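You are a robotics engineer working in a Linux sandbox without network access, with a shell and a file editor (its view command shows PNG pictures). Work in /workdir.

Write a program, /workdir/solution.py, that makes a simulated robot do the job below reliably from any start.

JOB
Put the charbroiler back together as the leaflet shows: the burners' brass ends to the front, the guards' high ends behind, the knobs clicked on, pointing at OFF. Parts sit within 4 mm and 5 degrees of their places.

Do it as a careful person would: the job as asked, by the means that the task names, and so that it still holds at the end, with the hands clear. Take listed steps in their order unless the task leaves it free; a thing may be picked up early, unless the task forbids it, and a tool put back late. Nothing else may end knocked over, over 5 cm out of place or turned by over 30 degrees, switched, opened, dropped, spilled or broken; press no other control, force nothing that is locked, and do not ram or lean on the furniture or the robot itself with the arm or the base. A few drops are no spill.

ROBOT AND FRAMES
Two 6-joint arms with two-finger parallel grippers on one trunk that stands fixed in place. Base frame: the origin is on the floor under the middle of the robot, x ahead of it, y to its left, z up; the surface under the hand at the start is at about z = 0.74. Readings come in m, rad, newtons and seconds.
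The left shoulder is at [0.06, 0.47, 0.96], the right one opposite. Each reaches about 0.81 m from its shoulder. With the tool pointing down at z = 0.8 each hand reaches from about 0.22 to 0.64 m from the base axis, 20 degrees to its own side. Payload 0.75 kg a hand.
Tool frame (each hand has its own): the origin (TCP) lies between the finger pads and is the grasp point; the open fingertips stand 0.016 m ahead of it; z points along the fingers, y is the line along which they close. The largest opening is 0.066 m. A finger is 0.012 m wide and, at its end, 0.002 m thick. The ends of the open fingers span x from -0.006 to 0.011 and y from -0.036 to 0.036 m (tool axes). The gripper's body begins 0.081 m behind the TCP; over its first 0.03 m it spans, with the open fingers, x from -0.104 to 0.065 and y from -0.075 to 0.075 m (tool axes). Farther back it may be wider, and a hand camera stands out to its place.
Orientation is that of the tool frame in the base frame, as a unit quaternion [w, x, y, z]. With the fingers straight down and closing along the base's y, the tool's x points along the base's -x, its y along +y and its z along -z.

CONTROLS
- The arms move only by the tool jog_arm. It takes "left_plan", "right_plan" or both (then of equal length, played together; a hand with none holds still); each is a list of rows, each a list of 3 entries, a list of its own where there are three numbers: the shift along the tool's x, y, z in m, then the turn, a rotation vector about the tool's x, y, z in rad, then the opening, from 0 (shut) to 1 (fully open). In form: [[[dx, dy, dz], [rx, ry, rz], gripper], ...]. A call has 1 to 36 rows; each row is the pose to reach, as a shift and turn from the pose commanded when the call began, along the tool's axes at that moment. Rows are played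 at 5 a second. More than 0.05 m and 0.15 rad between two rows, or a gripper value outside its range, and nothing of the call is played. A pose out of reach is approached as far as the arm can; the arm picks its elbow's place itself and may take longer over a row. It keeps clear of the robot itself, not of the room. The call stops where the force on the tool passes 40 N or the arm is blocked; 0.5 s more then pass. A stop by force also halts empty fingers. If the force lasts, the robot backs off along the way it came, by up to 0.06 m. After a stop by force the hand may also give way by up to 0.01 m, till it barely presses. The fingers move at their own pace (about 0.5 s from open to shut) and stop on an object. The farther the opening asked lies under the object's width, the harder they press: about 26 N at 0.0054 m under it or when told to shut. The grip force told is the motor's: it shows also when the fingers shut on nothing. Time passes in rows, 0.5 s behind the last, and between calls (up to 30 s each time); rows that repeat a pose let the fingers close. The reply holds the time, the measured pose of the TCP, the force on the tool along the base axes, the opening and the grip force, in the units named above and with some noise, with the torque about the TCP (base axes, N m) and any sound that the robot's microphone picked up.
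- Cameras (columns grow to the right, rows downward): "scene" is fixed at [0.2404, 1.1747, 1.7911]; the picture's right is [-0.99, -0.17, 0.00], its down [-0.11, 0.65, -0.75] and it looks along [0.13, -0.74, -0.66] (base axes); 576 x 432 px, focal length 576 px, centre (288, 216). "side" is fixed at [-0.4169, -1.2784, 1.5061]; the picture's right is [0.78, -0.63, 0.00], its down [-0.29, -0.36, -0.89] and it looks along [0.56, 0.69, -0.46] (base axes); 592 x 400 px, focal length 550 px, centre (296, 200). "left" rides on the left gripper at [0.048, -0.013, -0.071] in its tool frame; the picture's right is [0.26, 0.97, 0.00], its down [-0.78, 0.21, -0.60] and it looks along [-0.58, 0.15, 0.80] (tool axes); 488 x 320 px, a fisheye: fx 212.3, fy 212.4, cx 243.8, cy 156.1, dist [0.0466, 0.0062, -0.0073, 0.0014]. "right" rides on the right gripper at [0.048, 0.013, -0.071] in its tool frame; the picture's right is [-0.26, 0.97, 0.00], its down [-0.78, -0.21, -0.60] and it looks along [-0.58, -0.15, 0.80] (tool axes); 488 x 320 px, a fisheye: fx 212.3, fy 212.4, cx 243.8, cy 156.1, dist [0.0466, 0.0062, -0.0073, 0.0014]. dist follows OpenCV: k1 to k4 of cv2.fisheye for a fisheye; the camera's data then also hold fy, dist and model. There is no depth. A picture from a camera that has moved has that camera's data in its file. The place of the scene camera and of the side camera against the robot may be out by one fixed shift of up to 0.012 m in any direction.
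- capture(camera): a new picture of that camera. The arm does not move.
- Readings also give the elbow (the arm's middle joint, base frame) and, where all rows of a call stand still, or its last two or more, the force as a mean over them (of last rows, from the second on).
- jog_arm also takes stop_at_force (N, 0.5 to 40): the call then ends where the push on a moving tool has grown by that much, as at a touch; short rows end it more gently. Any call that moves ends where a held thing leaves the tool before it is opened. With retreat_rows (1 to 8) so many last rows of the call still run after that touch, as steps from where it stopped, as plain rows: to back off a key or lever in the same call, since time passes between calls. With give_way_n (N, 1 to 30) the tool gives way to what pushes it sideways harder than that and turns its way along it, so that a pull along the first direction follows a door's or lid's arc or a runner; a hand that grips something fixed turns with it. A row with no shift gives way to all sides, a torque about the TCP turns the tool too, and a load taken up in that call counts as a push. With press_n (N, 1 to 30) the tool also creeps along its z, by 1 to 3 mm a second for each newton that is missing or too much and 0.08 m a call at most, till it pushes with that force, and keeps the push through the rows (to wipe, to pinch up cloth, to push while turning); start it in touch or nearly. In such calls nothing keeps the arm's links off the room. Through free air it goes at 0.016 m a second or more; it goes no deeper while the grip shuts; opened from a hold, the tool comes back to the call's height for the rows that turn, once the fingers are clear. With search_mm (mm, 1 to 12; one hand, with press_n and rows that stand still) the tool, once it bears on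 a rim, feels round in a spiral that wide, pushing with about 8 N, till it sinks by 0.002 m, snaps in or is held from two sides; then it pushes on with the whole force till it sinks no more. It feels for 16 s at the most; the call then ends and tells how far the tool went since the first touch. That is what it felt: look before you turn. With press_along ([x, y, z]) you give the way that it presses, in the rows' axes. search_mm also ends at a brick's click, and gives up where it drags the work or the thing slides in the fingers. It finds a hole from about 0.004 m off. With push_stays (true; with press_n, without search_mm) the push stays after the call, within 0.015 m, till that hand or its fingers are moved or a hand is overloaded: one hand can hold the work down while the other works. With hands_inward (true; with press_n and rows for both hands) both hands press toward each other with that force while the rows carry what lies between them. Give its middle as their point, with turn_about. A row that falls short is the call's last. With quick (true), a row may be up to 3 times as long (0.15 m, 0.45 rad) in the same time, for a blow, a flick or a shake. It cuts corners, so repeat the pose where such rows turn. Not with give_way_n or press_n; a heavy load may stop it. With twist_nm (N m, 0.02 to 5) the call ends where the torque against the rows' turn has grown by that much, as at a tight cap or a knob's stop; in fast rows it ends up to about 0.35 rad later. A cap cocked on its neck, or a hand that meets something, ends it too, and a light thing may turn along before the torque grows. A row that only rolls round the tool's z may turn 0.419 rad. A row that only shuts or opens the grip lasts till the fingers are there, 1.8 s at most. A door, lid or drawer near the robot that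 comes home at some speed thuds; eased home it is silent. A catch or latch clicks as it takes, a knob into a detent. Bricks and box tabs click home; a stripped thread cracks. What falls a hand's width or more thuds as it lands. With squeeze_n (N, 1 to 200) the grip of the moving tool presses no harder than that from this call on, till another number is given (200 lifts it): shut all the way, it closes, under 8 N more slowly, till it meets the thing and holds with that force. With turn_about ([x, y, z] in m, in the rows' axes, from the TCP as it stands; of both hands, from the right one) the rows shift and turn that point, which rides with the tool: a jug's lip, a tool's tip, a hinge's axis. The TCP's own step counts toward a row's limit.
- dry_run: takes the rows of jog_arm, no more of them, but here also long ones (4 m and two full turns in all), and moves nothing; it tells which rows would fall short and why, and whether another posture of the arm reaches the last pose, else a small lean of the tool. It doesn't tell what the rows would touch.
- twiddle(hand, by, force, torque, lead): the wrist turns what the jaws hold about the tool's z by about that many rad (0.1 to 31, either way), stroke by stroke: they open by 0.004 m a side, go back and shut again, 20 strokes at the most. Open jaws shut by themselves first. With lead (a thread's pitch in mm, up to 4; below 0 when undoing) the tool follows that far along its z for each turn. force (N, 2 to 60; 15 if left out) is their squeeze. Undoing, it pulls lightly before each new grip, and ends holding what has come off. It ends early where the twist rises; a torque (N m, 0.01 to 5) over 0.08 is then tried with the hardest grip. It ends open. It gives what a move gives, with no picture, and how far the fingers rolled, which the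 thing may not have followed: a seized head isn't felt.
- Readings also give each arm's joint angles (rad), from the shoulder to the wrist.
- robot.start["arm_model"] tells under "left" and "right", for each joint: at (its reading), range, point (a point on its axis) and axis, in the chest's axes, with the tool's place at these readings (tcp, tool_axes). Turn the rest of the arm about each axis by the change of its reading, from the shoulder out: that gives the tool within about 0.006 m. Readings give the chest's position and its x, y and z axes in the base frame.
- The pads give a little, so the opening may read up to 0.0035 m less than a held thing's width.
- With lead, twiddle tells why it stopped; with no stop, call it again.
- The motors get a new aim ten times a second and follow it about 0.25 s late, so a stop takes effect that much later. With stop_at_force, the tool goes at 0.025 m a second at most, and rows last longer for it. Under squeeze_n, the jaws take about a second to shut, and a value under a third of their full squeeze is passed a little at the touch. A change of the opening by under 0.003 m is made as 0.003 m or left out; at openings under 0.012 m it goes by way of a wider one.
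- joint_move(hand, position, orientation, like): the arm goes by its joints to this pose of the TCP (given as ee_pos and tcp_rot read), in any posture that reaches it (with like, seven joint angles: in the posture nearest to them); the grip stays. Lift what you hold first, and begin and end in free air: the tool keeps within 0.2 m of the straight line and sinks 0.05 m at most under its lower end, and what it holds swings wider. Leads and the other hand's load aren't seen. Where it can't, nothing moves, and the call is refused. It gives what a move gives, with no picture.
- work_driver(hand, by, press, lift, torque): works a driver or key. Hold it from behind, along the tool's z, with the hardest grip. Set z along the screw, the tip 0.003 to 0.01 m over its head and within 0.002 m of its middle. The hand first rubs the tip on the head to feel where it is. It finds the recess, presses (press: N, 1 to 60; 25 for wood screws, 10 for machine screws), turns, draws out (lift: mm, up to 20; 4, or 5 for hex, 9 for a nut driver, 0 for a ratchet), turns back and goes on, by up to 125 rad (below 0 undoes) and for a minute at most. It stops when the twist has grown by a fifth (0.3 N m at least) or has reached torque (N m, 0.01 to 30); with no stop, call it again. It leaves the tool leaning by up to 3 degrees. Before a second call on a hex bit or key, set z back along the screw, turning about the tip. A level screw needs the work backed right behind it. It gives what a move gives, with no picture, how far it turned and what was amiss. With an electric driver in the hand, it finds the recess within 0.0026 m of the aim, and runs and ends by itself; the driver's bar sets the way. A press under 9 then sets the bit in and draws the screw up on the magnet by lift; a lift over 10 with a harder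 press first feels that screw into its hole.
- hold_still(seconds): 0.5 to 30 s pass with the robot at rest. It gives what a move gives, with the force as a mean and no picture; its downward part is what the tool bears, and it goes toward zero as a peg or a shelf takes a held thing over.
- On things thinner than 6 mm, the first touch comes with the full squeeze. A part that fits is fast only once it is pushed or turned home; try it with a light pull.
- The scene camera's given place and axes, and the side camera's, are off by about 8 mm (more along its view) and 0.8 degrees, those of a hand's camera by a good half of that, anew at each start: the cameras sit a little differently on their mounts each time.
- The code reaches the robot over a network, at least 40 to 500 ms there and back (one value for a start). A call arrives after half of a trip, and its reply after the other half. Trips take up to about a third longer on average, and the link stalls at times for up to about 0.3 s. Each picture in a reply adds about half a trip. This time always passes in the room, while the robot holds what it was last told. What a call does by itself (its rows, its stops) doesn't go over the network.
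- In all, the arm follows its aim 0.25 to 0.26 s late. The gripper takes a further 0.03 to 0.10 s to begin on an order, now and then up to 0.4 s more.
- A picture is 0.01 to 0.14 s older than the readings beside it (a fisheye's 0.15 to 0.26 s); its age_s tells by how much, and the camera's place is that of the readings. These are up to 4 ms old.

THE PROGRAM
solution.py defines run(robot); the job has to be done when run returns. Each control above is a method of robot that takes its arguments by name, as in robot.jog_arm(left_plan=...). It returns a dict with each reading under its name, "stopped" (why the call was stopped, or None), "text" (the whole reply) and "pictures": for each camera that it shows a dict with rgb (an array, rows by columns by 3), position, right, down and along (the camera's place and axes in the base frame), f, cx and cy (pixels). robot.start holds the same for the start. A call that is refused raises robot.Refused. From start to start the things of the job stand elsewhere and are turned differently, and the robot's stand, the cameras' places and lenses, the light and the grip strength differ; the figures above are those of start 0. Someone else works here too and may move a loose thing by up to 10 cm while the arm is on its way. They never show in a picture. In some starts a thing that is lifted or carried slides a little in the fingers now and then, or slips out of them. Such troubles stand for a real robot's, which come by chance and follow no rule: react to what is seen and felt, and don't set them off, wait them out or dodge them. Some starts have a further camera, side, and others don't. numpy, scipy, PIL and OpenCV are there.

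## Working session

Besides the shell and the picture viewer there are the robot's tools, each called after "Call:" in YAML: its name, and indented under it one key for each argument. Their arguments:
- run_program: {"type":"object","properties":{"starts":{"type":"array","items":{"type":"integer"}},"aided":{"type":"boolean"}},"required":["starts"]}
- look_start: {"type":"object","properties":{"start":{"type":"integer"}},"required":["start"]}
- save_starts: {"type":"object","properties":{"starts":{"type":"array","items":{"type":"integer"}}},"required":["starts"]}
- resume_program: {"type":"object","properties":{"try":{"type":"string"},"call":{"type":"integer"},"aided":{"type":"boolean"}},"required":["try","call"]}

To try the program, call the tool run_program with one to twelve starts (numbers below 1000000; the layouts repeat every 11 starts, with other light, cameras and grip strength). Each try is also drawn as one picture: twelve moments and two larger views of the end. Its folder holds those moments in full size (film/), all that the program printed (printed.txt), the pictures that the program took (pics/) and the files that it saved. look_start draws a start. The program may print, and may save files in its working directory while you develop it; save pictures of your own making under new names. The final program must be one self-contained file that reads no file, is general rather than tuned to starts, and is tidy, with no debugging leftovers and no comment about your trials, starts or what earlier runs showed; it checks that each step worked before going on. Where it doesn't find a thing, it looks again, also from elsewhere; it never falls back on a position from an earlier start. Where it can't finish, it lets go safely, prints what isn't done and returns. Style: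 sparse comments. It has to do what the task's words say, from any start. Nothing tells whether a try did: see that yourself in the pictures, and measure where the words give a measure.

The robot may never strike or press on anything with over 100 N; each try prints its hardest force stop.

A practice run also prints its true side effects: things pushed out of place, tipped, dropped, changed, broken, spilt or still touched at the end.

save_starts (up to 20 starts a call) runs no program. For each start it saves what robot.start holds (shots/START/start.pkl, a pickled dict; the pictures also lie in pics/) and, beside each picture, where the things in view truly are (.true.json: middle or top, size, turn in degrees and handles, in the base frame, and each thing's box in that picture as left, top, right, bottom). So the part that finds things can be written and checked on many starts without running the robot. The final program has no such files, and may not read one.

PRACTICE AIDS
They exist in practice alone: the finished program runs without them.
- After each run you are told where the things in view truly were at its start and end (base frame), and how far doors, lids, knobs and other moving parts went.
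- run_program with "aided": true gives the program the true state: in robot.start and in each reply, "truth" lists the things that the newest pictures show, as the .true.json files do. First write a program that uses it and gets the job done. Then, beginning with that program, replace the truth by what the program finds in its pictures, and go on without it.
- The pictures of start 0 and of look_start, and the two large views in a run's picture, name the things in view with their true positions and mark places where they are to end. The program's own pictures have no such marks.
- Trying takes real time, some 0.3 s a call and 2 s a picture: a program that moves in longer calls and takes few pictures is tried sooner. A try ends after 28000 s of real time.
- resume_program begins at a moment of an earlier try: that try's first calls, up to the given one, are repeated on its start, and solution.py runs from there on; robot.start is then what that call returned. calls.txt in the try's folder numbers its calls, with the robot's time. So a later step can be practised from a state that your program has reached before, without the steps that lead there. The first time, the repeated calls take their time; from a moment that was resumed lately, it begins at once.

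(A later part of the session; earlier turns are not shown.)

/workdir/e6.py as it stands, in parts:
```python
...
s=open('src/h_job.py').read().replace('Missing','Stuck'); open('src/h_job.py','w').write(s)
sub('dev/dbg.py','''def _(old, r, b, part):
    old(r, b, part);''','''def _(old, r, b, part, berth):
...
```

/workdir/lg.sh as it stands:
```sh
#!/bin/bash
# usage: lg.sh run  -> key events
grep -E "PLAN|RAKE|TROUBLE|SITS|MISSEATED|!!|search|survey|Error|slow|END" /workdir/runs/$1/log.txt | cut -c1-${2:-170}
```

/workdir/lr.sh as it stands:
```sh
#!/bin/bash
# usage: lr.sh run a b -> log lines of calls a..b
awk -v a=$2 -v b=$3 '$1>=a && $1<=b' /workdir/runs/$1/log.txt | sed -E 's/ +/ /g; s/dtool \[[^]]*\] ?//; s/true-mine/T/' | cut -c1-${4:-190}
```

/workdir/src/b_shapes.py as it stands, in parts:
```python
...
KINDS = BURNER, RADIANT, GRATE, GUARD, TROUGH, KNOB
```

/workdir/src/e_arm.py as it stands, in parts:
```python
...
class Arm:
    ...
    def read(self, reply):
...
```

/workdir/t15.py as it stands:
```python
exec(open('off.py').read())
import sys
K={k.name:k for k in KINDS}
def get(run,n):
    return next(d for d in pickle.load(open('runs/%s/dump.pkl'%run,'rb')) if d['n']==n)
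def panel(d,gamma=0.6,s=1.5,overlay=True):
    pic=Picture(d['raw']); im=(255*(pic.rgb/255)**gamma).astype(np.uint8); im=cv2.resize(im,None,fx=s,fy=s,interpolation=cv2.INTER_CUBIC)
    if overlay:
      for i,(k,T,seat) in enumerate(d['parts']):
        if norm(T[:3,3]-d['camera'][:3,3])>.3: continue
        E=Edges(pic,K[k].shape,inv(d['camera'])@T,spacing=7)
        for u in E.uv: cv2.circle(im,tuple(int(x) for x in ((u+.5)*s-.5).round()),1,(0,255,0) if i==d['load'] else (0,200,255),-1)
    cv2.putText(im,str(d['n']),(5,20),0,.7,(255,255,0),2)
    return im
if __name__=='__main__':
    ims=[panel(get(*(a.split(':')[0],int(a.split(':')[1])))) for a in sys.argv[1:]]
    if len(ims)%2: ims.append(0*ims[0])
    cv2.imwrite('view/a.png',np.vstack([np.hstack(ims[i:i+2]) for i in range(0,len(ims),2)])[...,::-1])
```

```bash
cd /workdir && for r in 046_start84 047_start82; do ./lg.sh $r 170 | head -24; done
```

```text
   0 PLAN guard [462. 460. 740.] cost 4.0 0.2s seat 0 l p32 r0 o9 w2 t0 z0 op7.0 h50 | l p32 r0 o9 w2 t0 z0 op7.0 h50 | r p-16 r0 o14 w2 t0 z0 op7.0 h50 | r p-16 r0 o14 w
  16 TROUBLE a guard slipped out of the fingers
  28 search 1 found; missing {} [('guard', array([457., 515.]), 'true-mine [-0.2 -7.  -5.1] yaw -179.6')]
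  28 search near [('guard0', array([457., 515., 740.]), True, 'true-mine [-0.2 -7.  -5.1] yaw -179.6')]
  28 PLAN guard [565. 376. 740.] cost 4.7 0.1s seat 1 l p40 r0 o4 w2 t12 z1 op7.0 h50 | l p40 r0 o4 w2 t-6 z1 op7.0 h39
  41 PLAN guard [559. 387. 789.] cost 2.3 0.1s seat 1 l p40 r0 o5 w2 t-6 z1 op7.0 h39
  73 SITS guard [ 2.3  1.6  0.   0.   0.  -0.1] true-mine [-0.7 -2.3  2.1] yaw 0.1
  73 PLAN guard0 [457. 515. 740.] cost 5.8 0.3s seat 0 l p-16 r-9 o-0 w15 t0 z0 op7.0 h50 | l p-16 r-9 o-0 w15 t85 z40 op3.5 h29
  89 PLAN guard0 [458. 515. 792.] cost 4.5 0.2s seat 0 l p-15 r-9 o-1 w15 t85 z40 op3.5 h29
 101 PLAN guard [ 470. -117.  879.] cost 1.5 0.1s seat 0 r p-8 r0 o13 w2 t12 z1 op7.0 h50 | r p-8 r0 o13 w2 t6 z1 op7.0 h39
 118 PLAN guard [ 480. -116.  927.] cost 0.9 0.1s seat 0 r p-7 r-0 o12 w2 t6 z1 op7.0 h39
 123 PLAN guard [ 558. -276.  926.] cost 0.8 0.1s seat 0 r p-7 r0 o11 w2 t6 z1 op7.0 h39
 129 PLAN guard [ 557. -276.  916.] cost 0.8 0.1s seat 0 r p-8 r0 o12 w2 t6 z1 op7.0 h39
 135 PLAN guard [ 562. -277.  926.] cost 0.9 0.1s seat 0 r p-7 r0 o11 w2 t6 z1 op7.0 h39
 141 PLAN guard [ 560. -275.  918.] cost 0.8 0.1s seat 0 r p-7 r0 o12 w2 t6 z1 op7.0 h39
 171 SITS guard [ 1.8 -1.6  0.   0.   0.  -0.3] true-mine [0.1 0.4 2.1] yaw 0.3
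 171 END sim 1991 s cpu 75 s
   0 PLAN guard [461. 549. 740.] cost 0.5 0.1s seat 1 l p-8 r0 o13 w2 t0 z0 op7.0 h50 | l p-8 r0 o13 w2 t-6 z1 op7.0 h39
  18 TROUBLE a guard slipped out of the fingers
  30 search near [('guard1', array([474., 612., 743.]), False, 'true-mine [-0.6 -8.8 -8.2] yaw -0.7')]
  30 PLAN guard1 [474. 612. 743.] cost 2.8 1.7s seat 0 l p16 r-9 o-0 w15 t-0 z0 op7.0 h50 | l p16 r-9 o-0 w15 t-88 z41 op3.5 h28
  45 TROUBLE a guard does not hang right in the fingers
  57 search near [('guard0', array([481., 611., 739.]), False, 'true-mine [-1.1 -7.6 -3.8] yaw 179.9')]
  57 PLAN guard0 [481. 611. 739.] cost 2.8 2.0s seat 0 l p16 r-9 o0 w15 t0 z0 op7.0 h50 | l p16 r-9 o0 w15 t88 z41 op3.5 h28
  70 !! jog_arm stopped in row 7 (left hand): the held thing left the tool; the commanded pose is now the measured one left joints allow a turn about the tool's z of: [2.
  70 TROUBLE a guard slipped out of the fingers
  83 search near [('guard0', array([481., 607., 736.]), False, 'true-mine [-1.  -7.9 -1. ] yaw 179.8')]
  83 PLAN guard0 [481. 607. 736.] cost 2.9 1.2s seat 0 l p-8 r9 o0 w15 t0 z0 op7.0 h50 | l p-8 r9 o0 w15 t85 z40 op5.0 h29
  95 PLAN guard0 [484. 607. 789.] cost 2.4 0.1s seat 0 l p-8 r9 o0 w15 t85 z40 op5.0 h29
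 108 PLAN guard [416.  28. 879.] cost 0.8 0.1s seat 1 l p16 r0 o14 w2 t6 z0 op7.0 h50 | l p16 r0 o14 w2 t-6 z1 op7.0 h39
 127 PLAN guard [424.  30. 928.] cost 0.4 0.1s seat 1 l p17 r0 o14 w2 t-6 z1 op7.0 h39
 159 SITS guard [ 1.6  0.9  0.   0.   0.  -0.3] true-mine [ 0.1 -1.   2.1] yaw 0.3
 159 PLAN guard [443. 668. 740.] cost 3.3 0.2s seat 0 l p0 r0 o12 w2 t0 z0 op7.0 h50 | l p0 r0 o12 w2 t0 z0 op7.0 h50 | r p-24 r0 o14 w2 t0 z0 op7.0 h50 | r p-24 r0 o14 w
 174 PLAN guard [441. 667. 790.] cost 3.3 0.2s seat 0 l p-0 r0 o11 w2 t0 z0 op7.0 h50 | r p-24 r0 o14 w2 t0 z0 op7.0 h50 | r p-24 r0 o14 w2 t6 z1 op7.0 h39
 186 PLAN guard [309.  30. 820.] cost 0.8 0.2s seat 0 r p-24 r0 o14 w2 t0 z0 op7.0 h50 | r p-24 r0 o14 w2 t6 z1 op7.0 h39
 203 PLAN guard [308.  27. 870.] cost 0.4 0.1s seat 0 r p-24 r-0 o14 w2 t6 z1 op7.0 h39
 233 SITS guard [-1.3 -1.9  0.   0.   0.  -0.2] true-mine [1.3 1.5 2.1] yaw 0.3
 233 END sim 2273 s cpu 171 s
```

```bash
cd /workdir; grep -E "across" runs/046_start84/log.txt runs/045_start84/log.txt | sed -E 's/ +/ /g; s/.*txt://' | cut -c1-150; ./lr.sh 047_start82 30 46 150 | grep -v creep;  ./lr.sh 047_start82 57 70 150 | grep -v creep; python3 - <<'EOF'
import re
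s=open('t15.py').read()
if 'fallen' not in s: open('t15.py','w').write(s.replace("K={k.name:k for k in KINDS}","K={k.name:k for k in KINDS}; K.update({k.name+str(i):g for k in KINDS for i,g in enumerate(k.fallen)})"))
s=open('dev/dbg.py').read(); print(re.findall(r'parts=\[.*?\]',s))
EOF
python3 t15.py 047_start82:34 047_start82:60 046_start84:123 046_start84:129 2>&1 | tail -1
```

```text
 46 across n328 s0.79 d [ 3. -0.1 -0.2 -0. 0.1 -0. ] | x-11.1 y0.2,2.9 z41.9,41.6 true-mine [-0.3 -0.9 0.3] yaw 0.5
 65 across n294 s0.79 d [-0.9 0.1 0.5 -0.1 -0.3 -0.1] | x2.5 y-0.9,-1.9 z1.2,2.3 true-mine [ 0.3 -0.1 0.4] yaw 0.3
 123 across n310 s0.70 d [-0.8 -0.1 -4.4 0. -0.2 -0. ] | x-13.1 y-3.0,-1.6 z41.1,41.2 true-mine [ 0.1 -1.6 -0.1] yaw -0.2
 129 across n298 s0.71 d [ 1.4 -0.2 4.7 0.1 0.6 -0. ] | x-14.0 y-2.2,-0.8 z33.1,29.6 true-mine [ 0.4 -1.3 -0.3] yaw -0.3
 135 across n302 s0.67 d [-1.7 -0.1 -6. 0. -1. 0. ] | x-9.7 y-3.4,-3.0 z38.7,42.4 true-mine [ 1.2 -0.9 0.5] yaw -0.0
 141 across n300 s0.67 d [ 1.2 -0.3 3.8 0.1 0.8 -0. ] | x-11.9 y-0.7,-0.2 z34.3,31.1 true-mine [ 0.3 -1.3 -0.7] yaw -0.1
 147 across n314 s0.66 d [ 0.1 -0.2 -1.2 0.1 -0.4 -0. ] | x-13.2 y-1.6,-1.1 z34.8,33.9 true-mine [ 0. -1.5 0.7] yaw -0.1
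 164 across n251 s0.73 d [ 1.2 0.3 3.1 -0.1 -0.4 0.1] | x1.0 y1.6,0.9 z-1.3,-0.4 true-mine [ 1.1 -1.1 2.9] yaw 0.2
 293 across n315 s0.67 d [-0.2 -0.1 0.2 0.1 0.5 -0. ] | x-10.8 y-0.1,0.8 z36.8,34.0 true-mine [ 1.3 -2.1 -0.3] yaw -0.1
 310 across n251 s0.73 d [ 1.8 0.2 -0.2 -0. -0.3 0. ] | x0.7 y1.2,1.5 z0.2,1.2 true-mine [ 1.4 -1.8 2.4] yaw -0.0
 336 across n336 s0.79 d [ 1.7 -0.1 -0.1 -0. 0.4 -0. ] | x-8.8 y0.9,1.7 z41.5,44.4 true-mine [-0.1 -0.7 0.1] yaw -0.1
 354 across n304 s0.76 d [-1.4 0.1 -0.2 -0.1 0.4 -0.1] | x1.2 y-1.2,-1.2 z1.8,1.7 true-mine [ 0.4 -0.9 0.3] yaw 0.1
 30 look body n314 s0.75 
 30 search near [('guard1', array([474., 612., 743.]), False, 'T [-0.6 -8.8 -8.2] yaw -0.7')]
 30 PLAN guard1 [474. 612. 743.] cost 2.8 1.7s seat 0 l p16 r-9 o-0 w15 t-0 z0 op7.0 h50 | l p16 r-9 o-0 w15 t-88 z41 op3.5 h28
 33 look body n0 s0.00 
 33 measure guard True n453 s0.73 d [-0. -2.5 -1.4 -3.3 -0.2 -0.4] T [-0.5 -6.9 -6.9] yaw -0.3
 35 look body n0 s0.00 
 35 measure guard True n466 s0.58 d [-1.6 -0.6 0. -1.2 0.1 0.1] T [ 1.1 -6.6 -7. ] yaw -0.4
 38 fingers 0.0 -> 15.8 F32 moved [-1.3 2.1 -1.4 -0.5 -0.5 -1.3]
 41 look body n0 s0.00 | load s0.13/1 d[ 0. -0. 0. 0. 0. 0.] T [ -1.2 -4. -10.6] yaw -2.4
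 45 TROUBLE a guard does not hang right in the fingers
 57 look body n317 s0.74 
 57 search near [('guard0', array([481., 611., 739.]), False, 'T [-1.1 -7.6 -3.8] yaw 179.9')]
 57 PLAN guard0 [481. 611. 739.] cost 2.8 2.0s seat 0 l p16 r-9 o0 w15 t0 z0 op7.0 h50 | l p16 r-9 o0 w15 t88 z41 op3.5 h28
 60 look body n0 s0.00 
 60 measure guard True n500 s0.68 d [ 1.6 0.5 -2. 2.1 -0.3 -0.3] T [-2.5 -7.8 -1.8] yaw -179.8
 62 look body n0 s0.00 
 62 measure guard True n500 s0.65 d [ 1.5 0.6 -0.4 0.6 -0.1 0.2] T [-4.1 -8.3 -1.5] yaw -179.9
 68 fingers 0.0 -> 14.4 F32 moved [-0.7 -0.4 -1.4 0. -0.1 0.1]
 70 !! jog_arm stopped in row 7 (left hand): the held thing left the tool; the commanded pose is now the measured one left joints allow a turn about t
 70 TROUBLE a guard slipped out of the fingers
['parts=[(gname(p.kind), p.pose, p.seat) for p in b.parts]', 'parts=[(gname(p.kind), p.pose, p.seat, p.level, p.home) for p in b.parts]']
StopIteration
```

```bash
cd /workdir; ls; cat build.sh; wc -l src/*
```

```text
arm1.py
ba0.pkl
ba0.py
ba1.pkl
ba1.py
ba2.pkl
ba2.py
ba3.pkl
ba3.py
build.sh
cal.pkl
cam.py
dev
e1.py
e10.py
e11.py
e12.py
e13.py
e14.py
e15.py
e2.py
e3.py
e4.py
e5.py
e6.py
e7.py
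e8.py
e9.py
fba.pkl
fba.py
gen1.py
gen2.py
lag.py
lg.sh
loads.sh
lr.sh
lt.sh
mont.py
o1.txt
o2.txt
off.py
pics
rs.sh
runs
scan.py
shots
solution.py
src
src_bak032
src_bak041
src_bak043
src_bak044
start0
sub.py
t.py
t1.py
t10.py
t11.py
t12.py
t13.py
t14.py
t15.py
t16.py
t17.py
t18.py
t19.py
t2.py
t20.py
t21.py
t22.py
t23.py
t24.py
t25.py
t26.py
t27.py
t28.py
t29.py
t3.py
t30.py
t31.py
t32.py
t33.py
t34.py
t35.py
t36.py
t37.py
t38.py
t39.py
t4.py
t40.py
t41.py
t42.py
t43.py
t44.py
t45.py
t46.py
t47.py
t48.py
t49.py
t5.py
t50.py
t51.py
t52.py
t53.py
t54.py
t55.py
t56.py
t57.py
t58.py
t59.py
t6.py
t60.py
t61.py
t62.py
t63.sh
t64.py
t65.py
t7.py
t8.py
t9.py
view
zoom.py
#!/bin/bash
# usage: build.sh [extra files appended for experiments]
cd /workdir; cat src/*.py "$@" > solution.py; python -c "import ast;ast.parse(open('solution.py').read())"; wc -l solution.py
   178 src/a_geom.py
   209 src/b_shapes.py
   215 src/c_vision.py
   101 src/d_search.py
   335 src/e_arm.py
   350 src/f_bench.py
   416 src/g_plan.py
   524 src/h_job.py
  2328 total
```

```bash
cd /workdir; cat src/d_search.py
```

```text
# ---------------------------------------------------------------- searching the table

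class Overhead:
    """Pictures laid onto level planes, where edges at a plane's height agree from all views."""

    def __init__(self, views, x, y, cell=2 * MM):
        self.views, self.cell, self.levels = views, cell, {}
        self.x, self.y = np.arange(*x, cell), np.arange(*y, cell)
        self.grid = np.stack(np.meshgrid(self.x, self.y, [0.0], indexing='ij'), -1)[:, :, 0].astype(np.float32)
        self.open = np.ones(self.grid.shape[:2], np.uint8)

    def keep_to_table(self):
        _, _, dark, warm = self.level(TABLE)
        pale = cv2.morphologyEx((dark + warm < 0.3).astype(np.uint8), cv2.MORPH_OPEN, np.ones((5, 5), np.uint8))
        outlines = cv2.findContours(pale, cv2.RETR_EXTERNAL, cv2.CHAIN_APPROX_SIMPLE)[0]
        top = cv2.fillConvexPoly(0 * self.open, cv2.convexHull(max(outlines, key=cv2.contourArea)), 1)
        self.open &= cv2.erode(top, np.ones((5, 5), np.uint8))

    def blank(self, P):
        cells = np.rint((P[:, 1::-1] - (self.y[0], self.x[0])) / self.cell).astype(np.int32)
        cv2.fillConvexPoly(self.open, cv2.convexHull(cells), 0)
        cv2.polylines(self.open, [cv2.convexHull(cells)], True, 0, 3)

    def level(self, z):
        """Edge direction (doubled angle, two layers), darkness and warmth of colour at a height."""
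        key = int(round(z / (1.5 * self.cell)))
        if key not in self.levels:
            total, count = np.zeros((4,) + self.grid.shape[:2], np.float32), 1e-3
            for pic, camera in self.views:
                X = carry(inv(camera).astype(np.float32), self.grid + np.float32([0, 0, key * 1.5 * self.cell]))
                uv = pic.project(X)
                seen = cv2.erode(pic.shows(uv).astype(np.uint8), np.ones((3, 3), np.uint8)) * (X[..., 2] > 0)
                weight = (seen / (1 + (norm(X, axis=2) / pic.focal[0] / self.cell) ** 3)).astype(np.float32)
                grey, dark, warm = np.moveaxis(pic.read(pic.tones(), uv), 2, 0)
                gx, gy = np.gradient(grey)
                layers = [gx * gx - gy * gy, 2 * gx * gy, gx * gx + gy * gy]
                a, b, power = (cv2.GaussianBlur(v, (0, 0), 0.7) for v in layers)
                scale = power + 0.012 ** 2 + 0.3 * cv2.GaussianBlur(power, (0, 0), 2)
                total += np.array([a / scale, b / scale, dark, warm]) * weight
                count = count + weight
            self.levels[key] = total / (count + 0.1)
        return self.levels[key]

    def scores(self, pattern, yaw, base):
        total = np.zeros(self.grid.shape[:2], np.float32)
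        rows, columns = total.shape
        layers = {}
        for (x, y, z), angle, layer, weight in pattern:
            level = self.level(base + z)
            key = id(level), angle, layer
            if key not in layers:
                turn = np.float32(2 * (angle + yaw))
                layers[key] = self.open * (level[layer] if layer else level[0] * np.cos(turn) + level[1] * np.sin(turn))
            i, j = np.rint((rz(yaw) @ (x, y, 0))[:2] / self.cell).astype(int)
            if abs(i) < rows and abs(j) < columns:
                total[max(-i, 0):rows - max(i, 0), max(-j, 0):columns - max(j, 0)] += (
                    weight * layers[key][max(i, 0):rows + min(i, 0), max(j, 0):columns + min(j, 0)])
        return total

    def find(self, shape, yaws, count, base=TABLE):
        """The likeliest level poses of a shape, best first."""
        pattern, found = top_pattern(shape), []
        for yaw in yaws:
            score = self.scores(pattern, yaw, base)
            peaks = np.flatnonzero(score == cv2.dilate(score, np.ones((9, 9), np.uint8)))
            for k in peaks[np.argsort(-score.flat[peaks])[:count]]:
                found.append((score.flat[k], flat(*self.grid.reshape(-1, 3)[k, :2], yaw, base)))
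        ends, best = np.array([shape.low, shape.high]) * (1, 0, 0), []
        for score, T in sorted(found, key=lambda f: -f[0]):
            if all(norm(carry(T, ends) - carry(other, ends), axis=1).max() > 0.022 for _, other in best):
                best.append((score, T))
            if len(best) == count:
                break
        return best


def top_pattern(shape):
    """What marks a shape from above: (point, direction across the edge, layer, weight)."""
    rng = np.random.default_rng(0)
    P = shape.P + shape.out * 0.4 * MM
    open_above = ~shape.crossed(P, np.array([0.01, 0.01, 5.0]))[0]
    level = (np.abs(shape.T[:, 2]) < 0.5) & open_above & (shape.kind != shape.ROUND)
    across = np.round(np.arctan2(shape.T[:, 0], -shape.T[:, 1]) % np.pi, 2)
    pattern = []
    for ends, share in ((False, 0.7), (True, 0.3)):
        i = np.flatnonzero(level & ((np.abs(shape.T[:, 1]) > 0.7) == ends))
        i = rng.permutation(i)[:int(110 * share)]
        pattern += [(shape.P[k], across[k], 0, share / len(i)) for k in i]
    middle = min(shape.high[2] / 2, 0.012)
    spots = rng.uniform(shape.low - 0.014, shape.high + 0.014, (4000, 3))
    spots[:, 2] = middle
    inside = np.maximum.reduceat(spots @ shape.planes[:, :3].T + shape.planes[:, 3], shape.starts, 1) < -2 * MM
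    beside = spots[np.abs(shape.distance(spots) - 0.011) < 0.003][:24]
    for layer, tones in ((2, ('iron',)), (3, ('brass', 'copper'))):
        within = spots[inside[:, np.isin(shape.tones, tones)].any(1)][:24]
        if len(within):
            pattern += [(p, 0, layer, 0.6 / len(within)) for p in within]
            pattern += [(p, 0, layer, -0.5 / len(beside)) for p in beside]
    return pattern
```

```bash
cd /workdir; cat src/f_bench.py
```

```text
# ---------------------------------------------------------------- what is known of the bench

class Part:
    def __init__(self, kind, pose, level=True):
        self.kind, self.pose, self.level = kind, pose, level
        self.home = pose if self.on_table() else None
        self.rested, self.seat, self.spoilt, self.balks, self.fresh = pose, None, [], 0, False

    def on_table(self):
        return self.level and self.pose[2, 3] < TABLE + 0.01

    def needs(self):
        """The share of its edges that a picture must show. Bare steel shows few."""
        steel = self.kind.upright in (GUARD, TROUGH)
        return 0.29 if not self.level or steel and self.fresh else 0.35 if steel else 0.39

    def points(self):
        return carry(self.pose, self.kind.points)


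class View:
    def __init__(self, pic, arm):
        self.pic, self.camera, self.cov = pic, arm.camera(), arm.camera_cov()


def levelled(T, z):
    return flat(T[0, 3], T[1, 3], yaw_of(T), z)


def differs(a, b, shift, turn):
    d = untwist(inv(a) @ b)
    return norm(d[:3]) > shift * MM or norm(d[3:]) > turn * DEG


def stand_gap(P):
    out = np.abs(P) - STAND
    return (norm(np.maximum(out, 0), axis=1) + np.minimum(out.max(1), 0)).min()


class Bench:
    SLIPS = [(0, 0), (1, -3), (1, 3)], [(0, swing) for swing in both_ways((8, 13, 19))] + [(-5, 0), (5, 0), (10, 0)]

    def __init__(self, robot):
        self.robot = robot
        self.arms = [Arm(robot, hand) for hand in HANDS]
        self.body, self.parts = None, []
        self.far, self.wide, self.proven = dict.fromkeys(SIDES, 0.75), 0.85, []

    def solids(self, skip=None):
        return [(BODY, self.body)] + [(part.kind.shape, part.pose) for part in self.parts if part is not skip]

    def gap(self, P, skip=None, reach=30 * MM):
        """Least distance of points from the body and the parts, up to reach."""
        least, low, high = reach, P.min(0), P.max(0)
        for shape, pose in self.solids(skip):
            corners = carry(pose, shape.corners)
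            if (corners.min(0) < high + least).all() and (corners.max(0) > low - least).all():
                Q = carry(inv(pose), P)
                Q = Q[((Q > shape.low - abs(least)) & (Q < shape.high + abs(least))).all(1)]
                if len(Q):
                    least = min(least, shape.distance(Q).min())
        return least

    def bounds(self, P, floor=TABLE):
        """Least distance of points from the table, the robot's stand and what stands behind the parts."""
        height, across = P[:, 2] - floor, carry(inv(self.body), P)[:, 1]
        far = np.select([across > OUTER, across < -OUTER], [self.far[1], self.far[-1]], 1.0)
        behind = 0.87 * (far + 0.014 + 0.55 * height - P[:, 0])
        return min(height.min(), behind.min(), (self.wide - np.abs(P[:, 1])).min(), stand_gap(P))

    def set_bounds(self):
        """The hands stay over the part of the table that the parts have shown to be free."""
        self.proven += [part.points() for part in self.parts if part.on_table()]
        P = np.vstack(self.proven + [carry(self.body, BODY.corners) - (0.05, 0, 0)])
        self.far = {s: P[s * (P[:, 1] - self.body[1, 3]) > 0, 0].max() for s in SIDES}
        self.wide = max(0.8, np.abs(P[:, 1]).max() + 0.02)

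    def settled(self, part):
        """Where a part would come to bear if it went straight down."""
        P, drop = part.points(), 0
        while min(self.gap(P - drop * UP, part), P[:, 2].min() - drop - TABLE) > 3 * MM:
            drop += 2 * MM
        return shifted(part.pose, -(drop + 2 * MM) * UP)

    def room(self, arm, q, opening, part=None, held=None, reach=25 * MM, floor=TABLE):
        """Clearance of the hand, its load and the forearm from all but the given part."""
        tool, fingers = arm.tool(q), np.vstack(fingers_at(opening))
        groups = [(carry(tool, fingers), 0), (carry(tool, PALM_POINTS), 3 * MM), (arm.forearm(q), 50 * MM)]
        if held is not None:
            groups.append((carry(tool @ held, part.kind.points), 0))
        # The robot guards its stand by the pose that it is told, not by the true one.
        least = min(reach, stand_gap(carry(chain(q)[0], np.vstack([fingers, PALM_POINTS])) + arm.shoulder) - 20 * MM)
        for P, padding in groups:
            least = min(least, self.bounds(P, floor) - padding)
            if least > 0:
                least = self.gap(P, part, least + padding) - padding
        return least

    # single pictures

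    def capture(self, camera):
        return Picture(self.robot.capture(camera=camera)['pictures'][camera])

    def fit(self, view, shape, pose, cov, skip=None, **options):
        into = inv(view.camera)
        A = adjoint(inv(into @ pose))
        others = [(s, into @ T) for s, T in self.solids(skip) if s is not shape or shape is not BODY]
        return Fit(view.pic, shape, into @ pose, cov + A @ view.cov @ A.T, others, **options)

    def sight(self, arm, fit, pose, freedom=np.zeros((6, 6))):
        """Calibrates an arm from a thing whose pose is known but for some freedom."""
        A = adjoint(inv(fit.pose))
        info = fit.info @ np.linalg.inv(np.eye(6) + freedom @ fit.info)
        arm.calibrate(pose @ inv(fit.pose), A.T @ info @ A)

    def hide_fingers(self, pic, arm):
        for P in fingers_at(arm.opening):
            pic.hide(carry(inv(arm.mount), P), 3)

    def look(self, arm):
        pic = self.capture(arm.hand)
        self.hide_fingers(pic, arm)
        if arm.part:
            self.measure_load(arm, pic)
        fit = self.fit(View(pic, arm), BODY, self.body, np.zeros((6, 6)), tries=1500, runs=1)
        if fit.count > 80 and fit.support > 0.33:
            self.sight(arm, fit, self.body)
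            if arm.part:
                arm.part.pose = arm.tool() @ arm.held
        return View(pic, arm)

    def measure_load(self, arm, pic):
        """Finds how the part lies in the fingers, between which it can sink and swing, and a burner roll.
        The first look settles where along its length it is held. A guard is seen edge on, which shows none of this."""
        part, edge_on, rolling = arm.part, arm.part.kind.upright is GUARD, arm.part.kind is BURNER
        last, A = arm.slip() * (0, rolling, 1, rolling, 1, 0), adjoint(inv(arm.held) @ arm.pivot)
        first = arm.held is arm.taken
        along, roll = 2.2 if first and part.kind is TROUGH else 0.8, 2 if rolling else 0.6
        loose = A @ spread((along, 0.4, 2), (roll, 3, 0.3)) @ A.T
        firm = A @ (spread(0.2, 0.12) if edge_on else spread((along, 0.4, 0.8), (roll, 0.8, 0.3))) @ A.T
        others = [(shape, inv(arm.camera()) @ T) for shape, T in self.solids(part)]
        fits = []
        for changes in [[(0, 0)]] if edge_on else self.SLIPS:
            for sink, swing in changes:
                held = arm.slipped(last + (0, 0, sink * MM, 0, swing * DEG, 0))
                fits.append(Fit(pic, part.kind.shape, inv(arm.mount) @ held, loose if fits else firm, others, tries=1500, runs=1))
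                fits[-1].merit -= np.hypot(sink, swing) / 4 + 2.5 * (len(fits) > 1)
            fit = max(fits, key=lambda f: f.merit)
            if fit.support > max(0.85 * arm.load_support, 0.3):
                break
        arm.load_support = fit.support
        if fit.support > 0.25:
            arm.held = arm.mount @ fit.pose
            arm.taken = arm.slipped(arm.slip() * (first, 0, 0, 0, 0, 0))
            part.pose = arm.tool() @ arm.held

    def measure_across(self, arm, view):
        """Finds how a part has slipped in one hand, from a picture that the other hand takes from the side."""
        part, A = arm.part, adjoint(inv(arm.held) @ arm.pivot)
        for P in (*fingers_at(arm.opening), PALM_POINTS):
            view.pic.hide(carry(inv(view.camera) @ arm.tool(), P), 2)
        fit = self.fit(view, part.kind.shape, part.pose, A @ spread((5, 0.6, 7), (0.5, 5, 0.3)) @ A.T, part, tries=6000, runs=4)
        if fit.support > 0.4 and fit.count > 60:
            arm.held = inv(arm.tool()) @ view.camera @ fit.pose
            arm.held = arm.taken = arm.slipped(arm.slip() * (1, 0, 1, 0, 1, 0))
            part.pose = arm.tool() @ arm.held

    def measure(self, part, arm, view, doubt, variants=(np.eye(4),), least=0.0, bias=1.5):
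        """Finds a resting part near where it is thought to be; False if it is not there."""
        fits = [self.fit(view, part.kind.shape, part.pose @ T, doubt, part) for T in variants]
        fits[0].merit += bias
        fit = max(fits, key=lambda f: f.merit)
        if fit.support < max(least, part.needs()) or fit.count < 40:
            return False
        if part.level:
            height = part.pose[2, 3]
            self.sight(arm, fit, levelled(view.camera @ fit.pose, height), spread((100, 100, 0.7), (0.3, 0.3, 50)))
            part.pose = levelled(arm.camera() @ fit.pose, height)
        else:
            part.pose = view.camera @ fit.pose
        return True

    # the first survey

    def guess_body(self):
        """Poses of the body as the fixed cameras show it, likeliest first."""
        found = []
        for camera in ('scene', 'side'):
            if camera in self.robot.start['pictures']:
                pic = self.capture(camera)
                overhead = Overhead([(pic, pic.pose)], (0.1, 0.95), (-0.55, 0.55), 3 * MM)
                for _, T in overhead.find(BODY, np.arange(-12, 13, 3) * DEG, 8):
                    fit = Fit(pic, BODY, inv(pic.pose) @ T, spread((7, 7, 15), (1, 1, 2.5)), tries=2000, runs=1)
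                    found.append((fit.support, levelled(pic.pose @ fit.pose, TABLE)))
        return [T for _, T in sorted(found, key=lambda f: -f[0])]

    def find_mount(self, arm, pics):
        """The camera's place on the hand, from the outline of the open fingers."""
        A, nominal = adjoint(arm.mount), inv(arm.mount)
        fits = [Fit(pic, OPEN_FINGERS, nominal, A @ spread((3, 3, 5.5), 0.35) @ A.T, backlit=True) for pic in pics]
        arm.mount = inv(max(fits, key=lambda f: f.support).pose)

    def agreement(self, arm, shots):
        """Calibrates an arm anew from pictures of the body, and tells how well they then agree with it."""
        arm.forget()
        fits = []
        for arm.q, pic in shots:
            known = bool(arm.sights)
            fits.append(self.fit(View(pic, arm), BODY, self.body, np.zeros((6, 6)), tries=4000 if known else 20000, runs=3))
            if fits[-1].count > (100 if known else 400) and fits[-1].support > 0.37:
                self.sight(arm, fits[-1], self.body)
            arm.local = np.zeros(6)
        return np.average([f.support for f in fits], weights=[(f.count + 1) ** 0.5 for f in fits]) * (len(arm.sights) >= 3)

    def adopt(self, arm, shots, body):
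        """Calibrates an arm from its first pictures; False if they do not show the body at the given pose.
        The first picture can lead it astray, so several are tried as the first."""
        self.body, now = body, arm.q
        orders = [shots[k:4] + shots[:k] + shots[4:] for k in range(4)]
        score = self.agreement(arm, max(orders, key=lambda order: self.agreement(arm, order)))
        arm.q = now
        return score > 0.4

    def recentre(self):
        """The fixed cameras place the body only roughly. Shifts it so that the shoulders stand where they should."""
        shift = np.r_[-np.mean([arm.errors[:2] for arm in self.arms], 0), 0]
        self.body = shifted(self.body, shift)
        for arm in self.arms:
            arm.errors[:3] += shift
            arm.sights = [(q, shifted(camera, shift), weight) for q, camera, weight in arm.sights]

    def views_of(self, arm, shots):
        now, views = arm.q, []
        for arm.q, pic in shots:
            views.append(View(pic, arm))
        arm.q = now
        return views

    @staticmethod
    def best_views(points, views, count):
        def seen(view):
            uv = view.pic.project(carry(inv(view.camera), points))
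            shown = view.pic.shows(uv)
            return shown.mean() ** 2 * np.ptp(uv, axis=0).max() if shown.mean() > 0.4 else 0

        return [view for view in sorted(views, key=seen)[-count:] if seen(view)]

    def sightings(self, part, views, doubt):
        fits = [(view, self.fit(view, part.kind.shape, part.pose, doubt, part, tries=600, runs=1))
                for view in self.best_views(part.points(), views, 4)]
        return [(view, fit) for view, fit in fits if fit.count]

    def triangulate(self, part, views, doubt):
        """The pose of a part that agrees best with several pictures."""
        info, pull = np.linalg.inv(doubt), np.zeros(6)
        for view, fit in self.sightings(part, views, doubt):
            A = adjoint(inv(fit.pose))
            weight = fit.info @ np.linalg.inv(np.eye(6) + (A @ view.cov @ A.T + spread(0.7, 0.4)) @ fit.info) * (2 * fit.support) ** 2
            info, pull = info + weight, pull + weight @ untwist(inv(part.pose) @ view.camera @ fit.pose)
        return part.pose @ twist(np.linalg.solve(info, pull))

    def support(self, part, views, doubt):
        """How well pictures show a part at about its pose, and the pose that they show."""
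        fits = self.sightings(part, views, doubt)
        if not fits:
            return 0, part.pose
        moves = np.median([untwist(inv(part.pose) @ view.camera @ fit.pose) for view, fit in fits], axis=0)
        return np.mean([fit.support for _, fit in fits]), part.pose @ twist(moves)

    def missing(self, kind):
        return len(kind.seats) - sum(part.kind.upright is kind for part in self.parts)

    def search_table(self, views, needed=0.48, x=(0.12, 0.92), y=(-0.92, 0.88), fallen=True):
        """Adds the parts that are not accounted for, as far as pictures show them on the table."""
        views = [copy.deepcopy(view) for view in views]
        for view in views:
            for P in BODY_BLOCKS:
                view.pic.hide(carry(inv(view.camera) @ self.body, P), 2)
        overhead = Overhead([(view.pic, view.camera) for view in views], x, y, 2.5 * MM)
        overhead.keep_to_table()
        table = overhead.open
        for kind, least in ((BURNER, 1.0), (GRATE, 0.6), (RADIANT, 0.55), (KNOB, 0.65), (TROUGH, 0.35), (GUARD, 0.35)):
            if not self.missing(kind):
                continue
            overhead.open = table.copy()
            for part in self.parts:
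                overhead.blank(part.points())
            rated, doubt = [], spread((8, 3, 0.5), (0.3, 0.3, 25 if kind is KNOB else 2))
            for guise in [kind] + kind.fallen * fallen:
                for score, T in overhead.find(guise.shape, guise.yaws, 2 * self.missing(kind) + 4):
                    support, T = self.support(Part(guise, T), views, doubt) if score > least else (0, T)
                    if support > needed:
                        rated.append((support + score / 2, Part(guise, levelled(T, TABLE))))
            for _, part in sorted(rated, key=lambda r: -r[0]):
                P = part.points()
                if self.missing(kind) and BODY.distance(carry(inv(self.body), P)).min() > -2 * MM and stand_gap(P) > -12 * MM:
                    self.admit(part, views)

    def admit(self, part, views):
        """Adds a part on the table unless another lies there; one that the pictures no longer show has been pushed away."""
        outline = lambda p: cv2.convexHull((p.points()[:, :2] / MM).astype(np.float32))
        share = lambda a, b: cv2.intersectConvexConvex(a, b)[0] / min(cv2.contourArea(a), cv2.contourArea(b))
        rivals = [other for other in self.parts if other.on_table() and share(outline(part), outline(other)) > 0.06]
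        if all(self.support(other, views, spread(0.5, 0.2))[0] < 0.42 for other in rivals):
            self.parts = [other for other in self.parts if other not in rivals] + [part]

    def search_near(self, views, lost, needed):
        """Adds a lost part if pictures show it near its last place: on the table, or lying on other things."""
        kind, near = lost.kind.upright, lost.pose[:3, 3]
        window = near[0] + (-0.28, 0.28), near[1] + (-0.28, 0.28)
        twins, rated = [part for part in self.parts if part.kind is kind], []
        if lost.rested[2, 3] > TABLE + 5 * MM:
            rated.append((*self.support(Part(lost.kind, lost.rested), views, spread((3, 2, 0.7), (0.4, 0.4, 1.5))), lost.kind))
        hunches = [Part(kind, self.body @ seat) for seat in kind.seats if norm(((self.body @ seat)[:3, 3] - near)[:2]) < 0.04]
        hunches += [Part(lost.kind, lost.rested), lost]
        for view in self.best_views(near + skin(-90, 90, -90, 90, 0, 0, 30), views, 3):
            overhead = Overhead([(view.pic, view.camera)], *window, 2.5 * MM)
            for twin in twins:
                overhead.blank(carry(twin.pose, kind.points * (1, 0.6, 1)))
            finds = [Part(guise, T) for guise in [kind] + kind.fallen for base in (12, 50, 80, 110, 140)
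                     for _, T in overhead.find(guise.shape, guise.yaws, 4, TABLE + base * MM)]
            finds = [p for p in finds if norm((p.pose[:3, 3] - near)[:2]) < 0.15 and -14 * MM < self.gap(p.points()) < 20 * MM]
            rated += [(*self.try_pose(p.kind, p.pose, view, views), p.kind) for p in finds + hunches if p.pose[2, 3] > TABLE + 5 * MM]
        support, pose, guise = max(rated, key=lambda r: r[0], default=(0, None, None))
        if support < 0.62:
            self.search_table(views, max(needed, support - 0.1), *window)
        if support > needed and self.missing(kind):
            flat_places = [levelled(pose, TABLE + height * MM) for height in (0, LEDGE)]
            self.parts.append(next((Part(guise, T) for T in flat_places if not differs(pose, T, 4, 3)), Part(guise, pose, False)))

    def try_pose(self, kind, guess, view, views):
        """How well pictures show a part resting near a pose, perhaps tilted, and the pose that they show."""
        doubt = spread((10, 5, 10), (4, 3, 25 if kind is KNOB else 2.5))
        fits = (self.fit(view, kind.shape, guess @ frame(R=ry(a * DEG)), doubt, tries=1500, runs=1) for a in (0, -7, 7))
        fit = max(fits, key=lambda f: f.merit)
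        part, roll = Part(kind, view.camera @ fit.pose, level=False), 10 if kind is BURNER else 3
        if fit.count < (40 if kind is KNOB else 120) or fit.support < 0.2:
            return 0, part.pose
        for share in (1, 0.5):
            part.pose = self.triangulate(part, views, share ** 2 * spread((7, 5, 7), (roll, 3, 3)))
        support, part.pose = self.support(part, views, spread(1.5, 0.8))
        return self.rests(part) * (support - abs(part.pose[2, 1]) * 0.75 / roll), part.pose

    def rests(self, part):
        """Whether a part could lie as it is said to: touching something, but not in the place of another thing."""
        P = part.points()
        shared = [np.mean(shape.distance(carry(inv(pose), P)) < 3 * MM) for shape, pose in self.solids()]
        return abs(min(self.gap(P), P[:, 2].min() - TABLE)) < 5 * MM and max(shared) < 0.3
```

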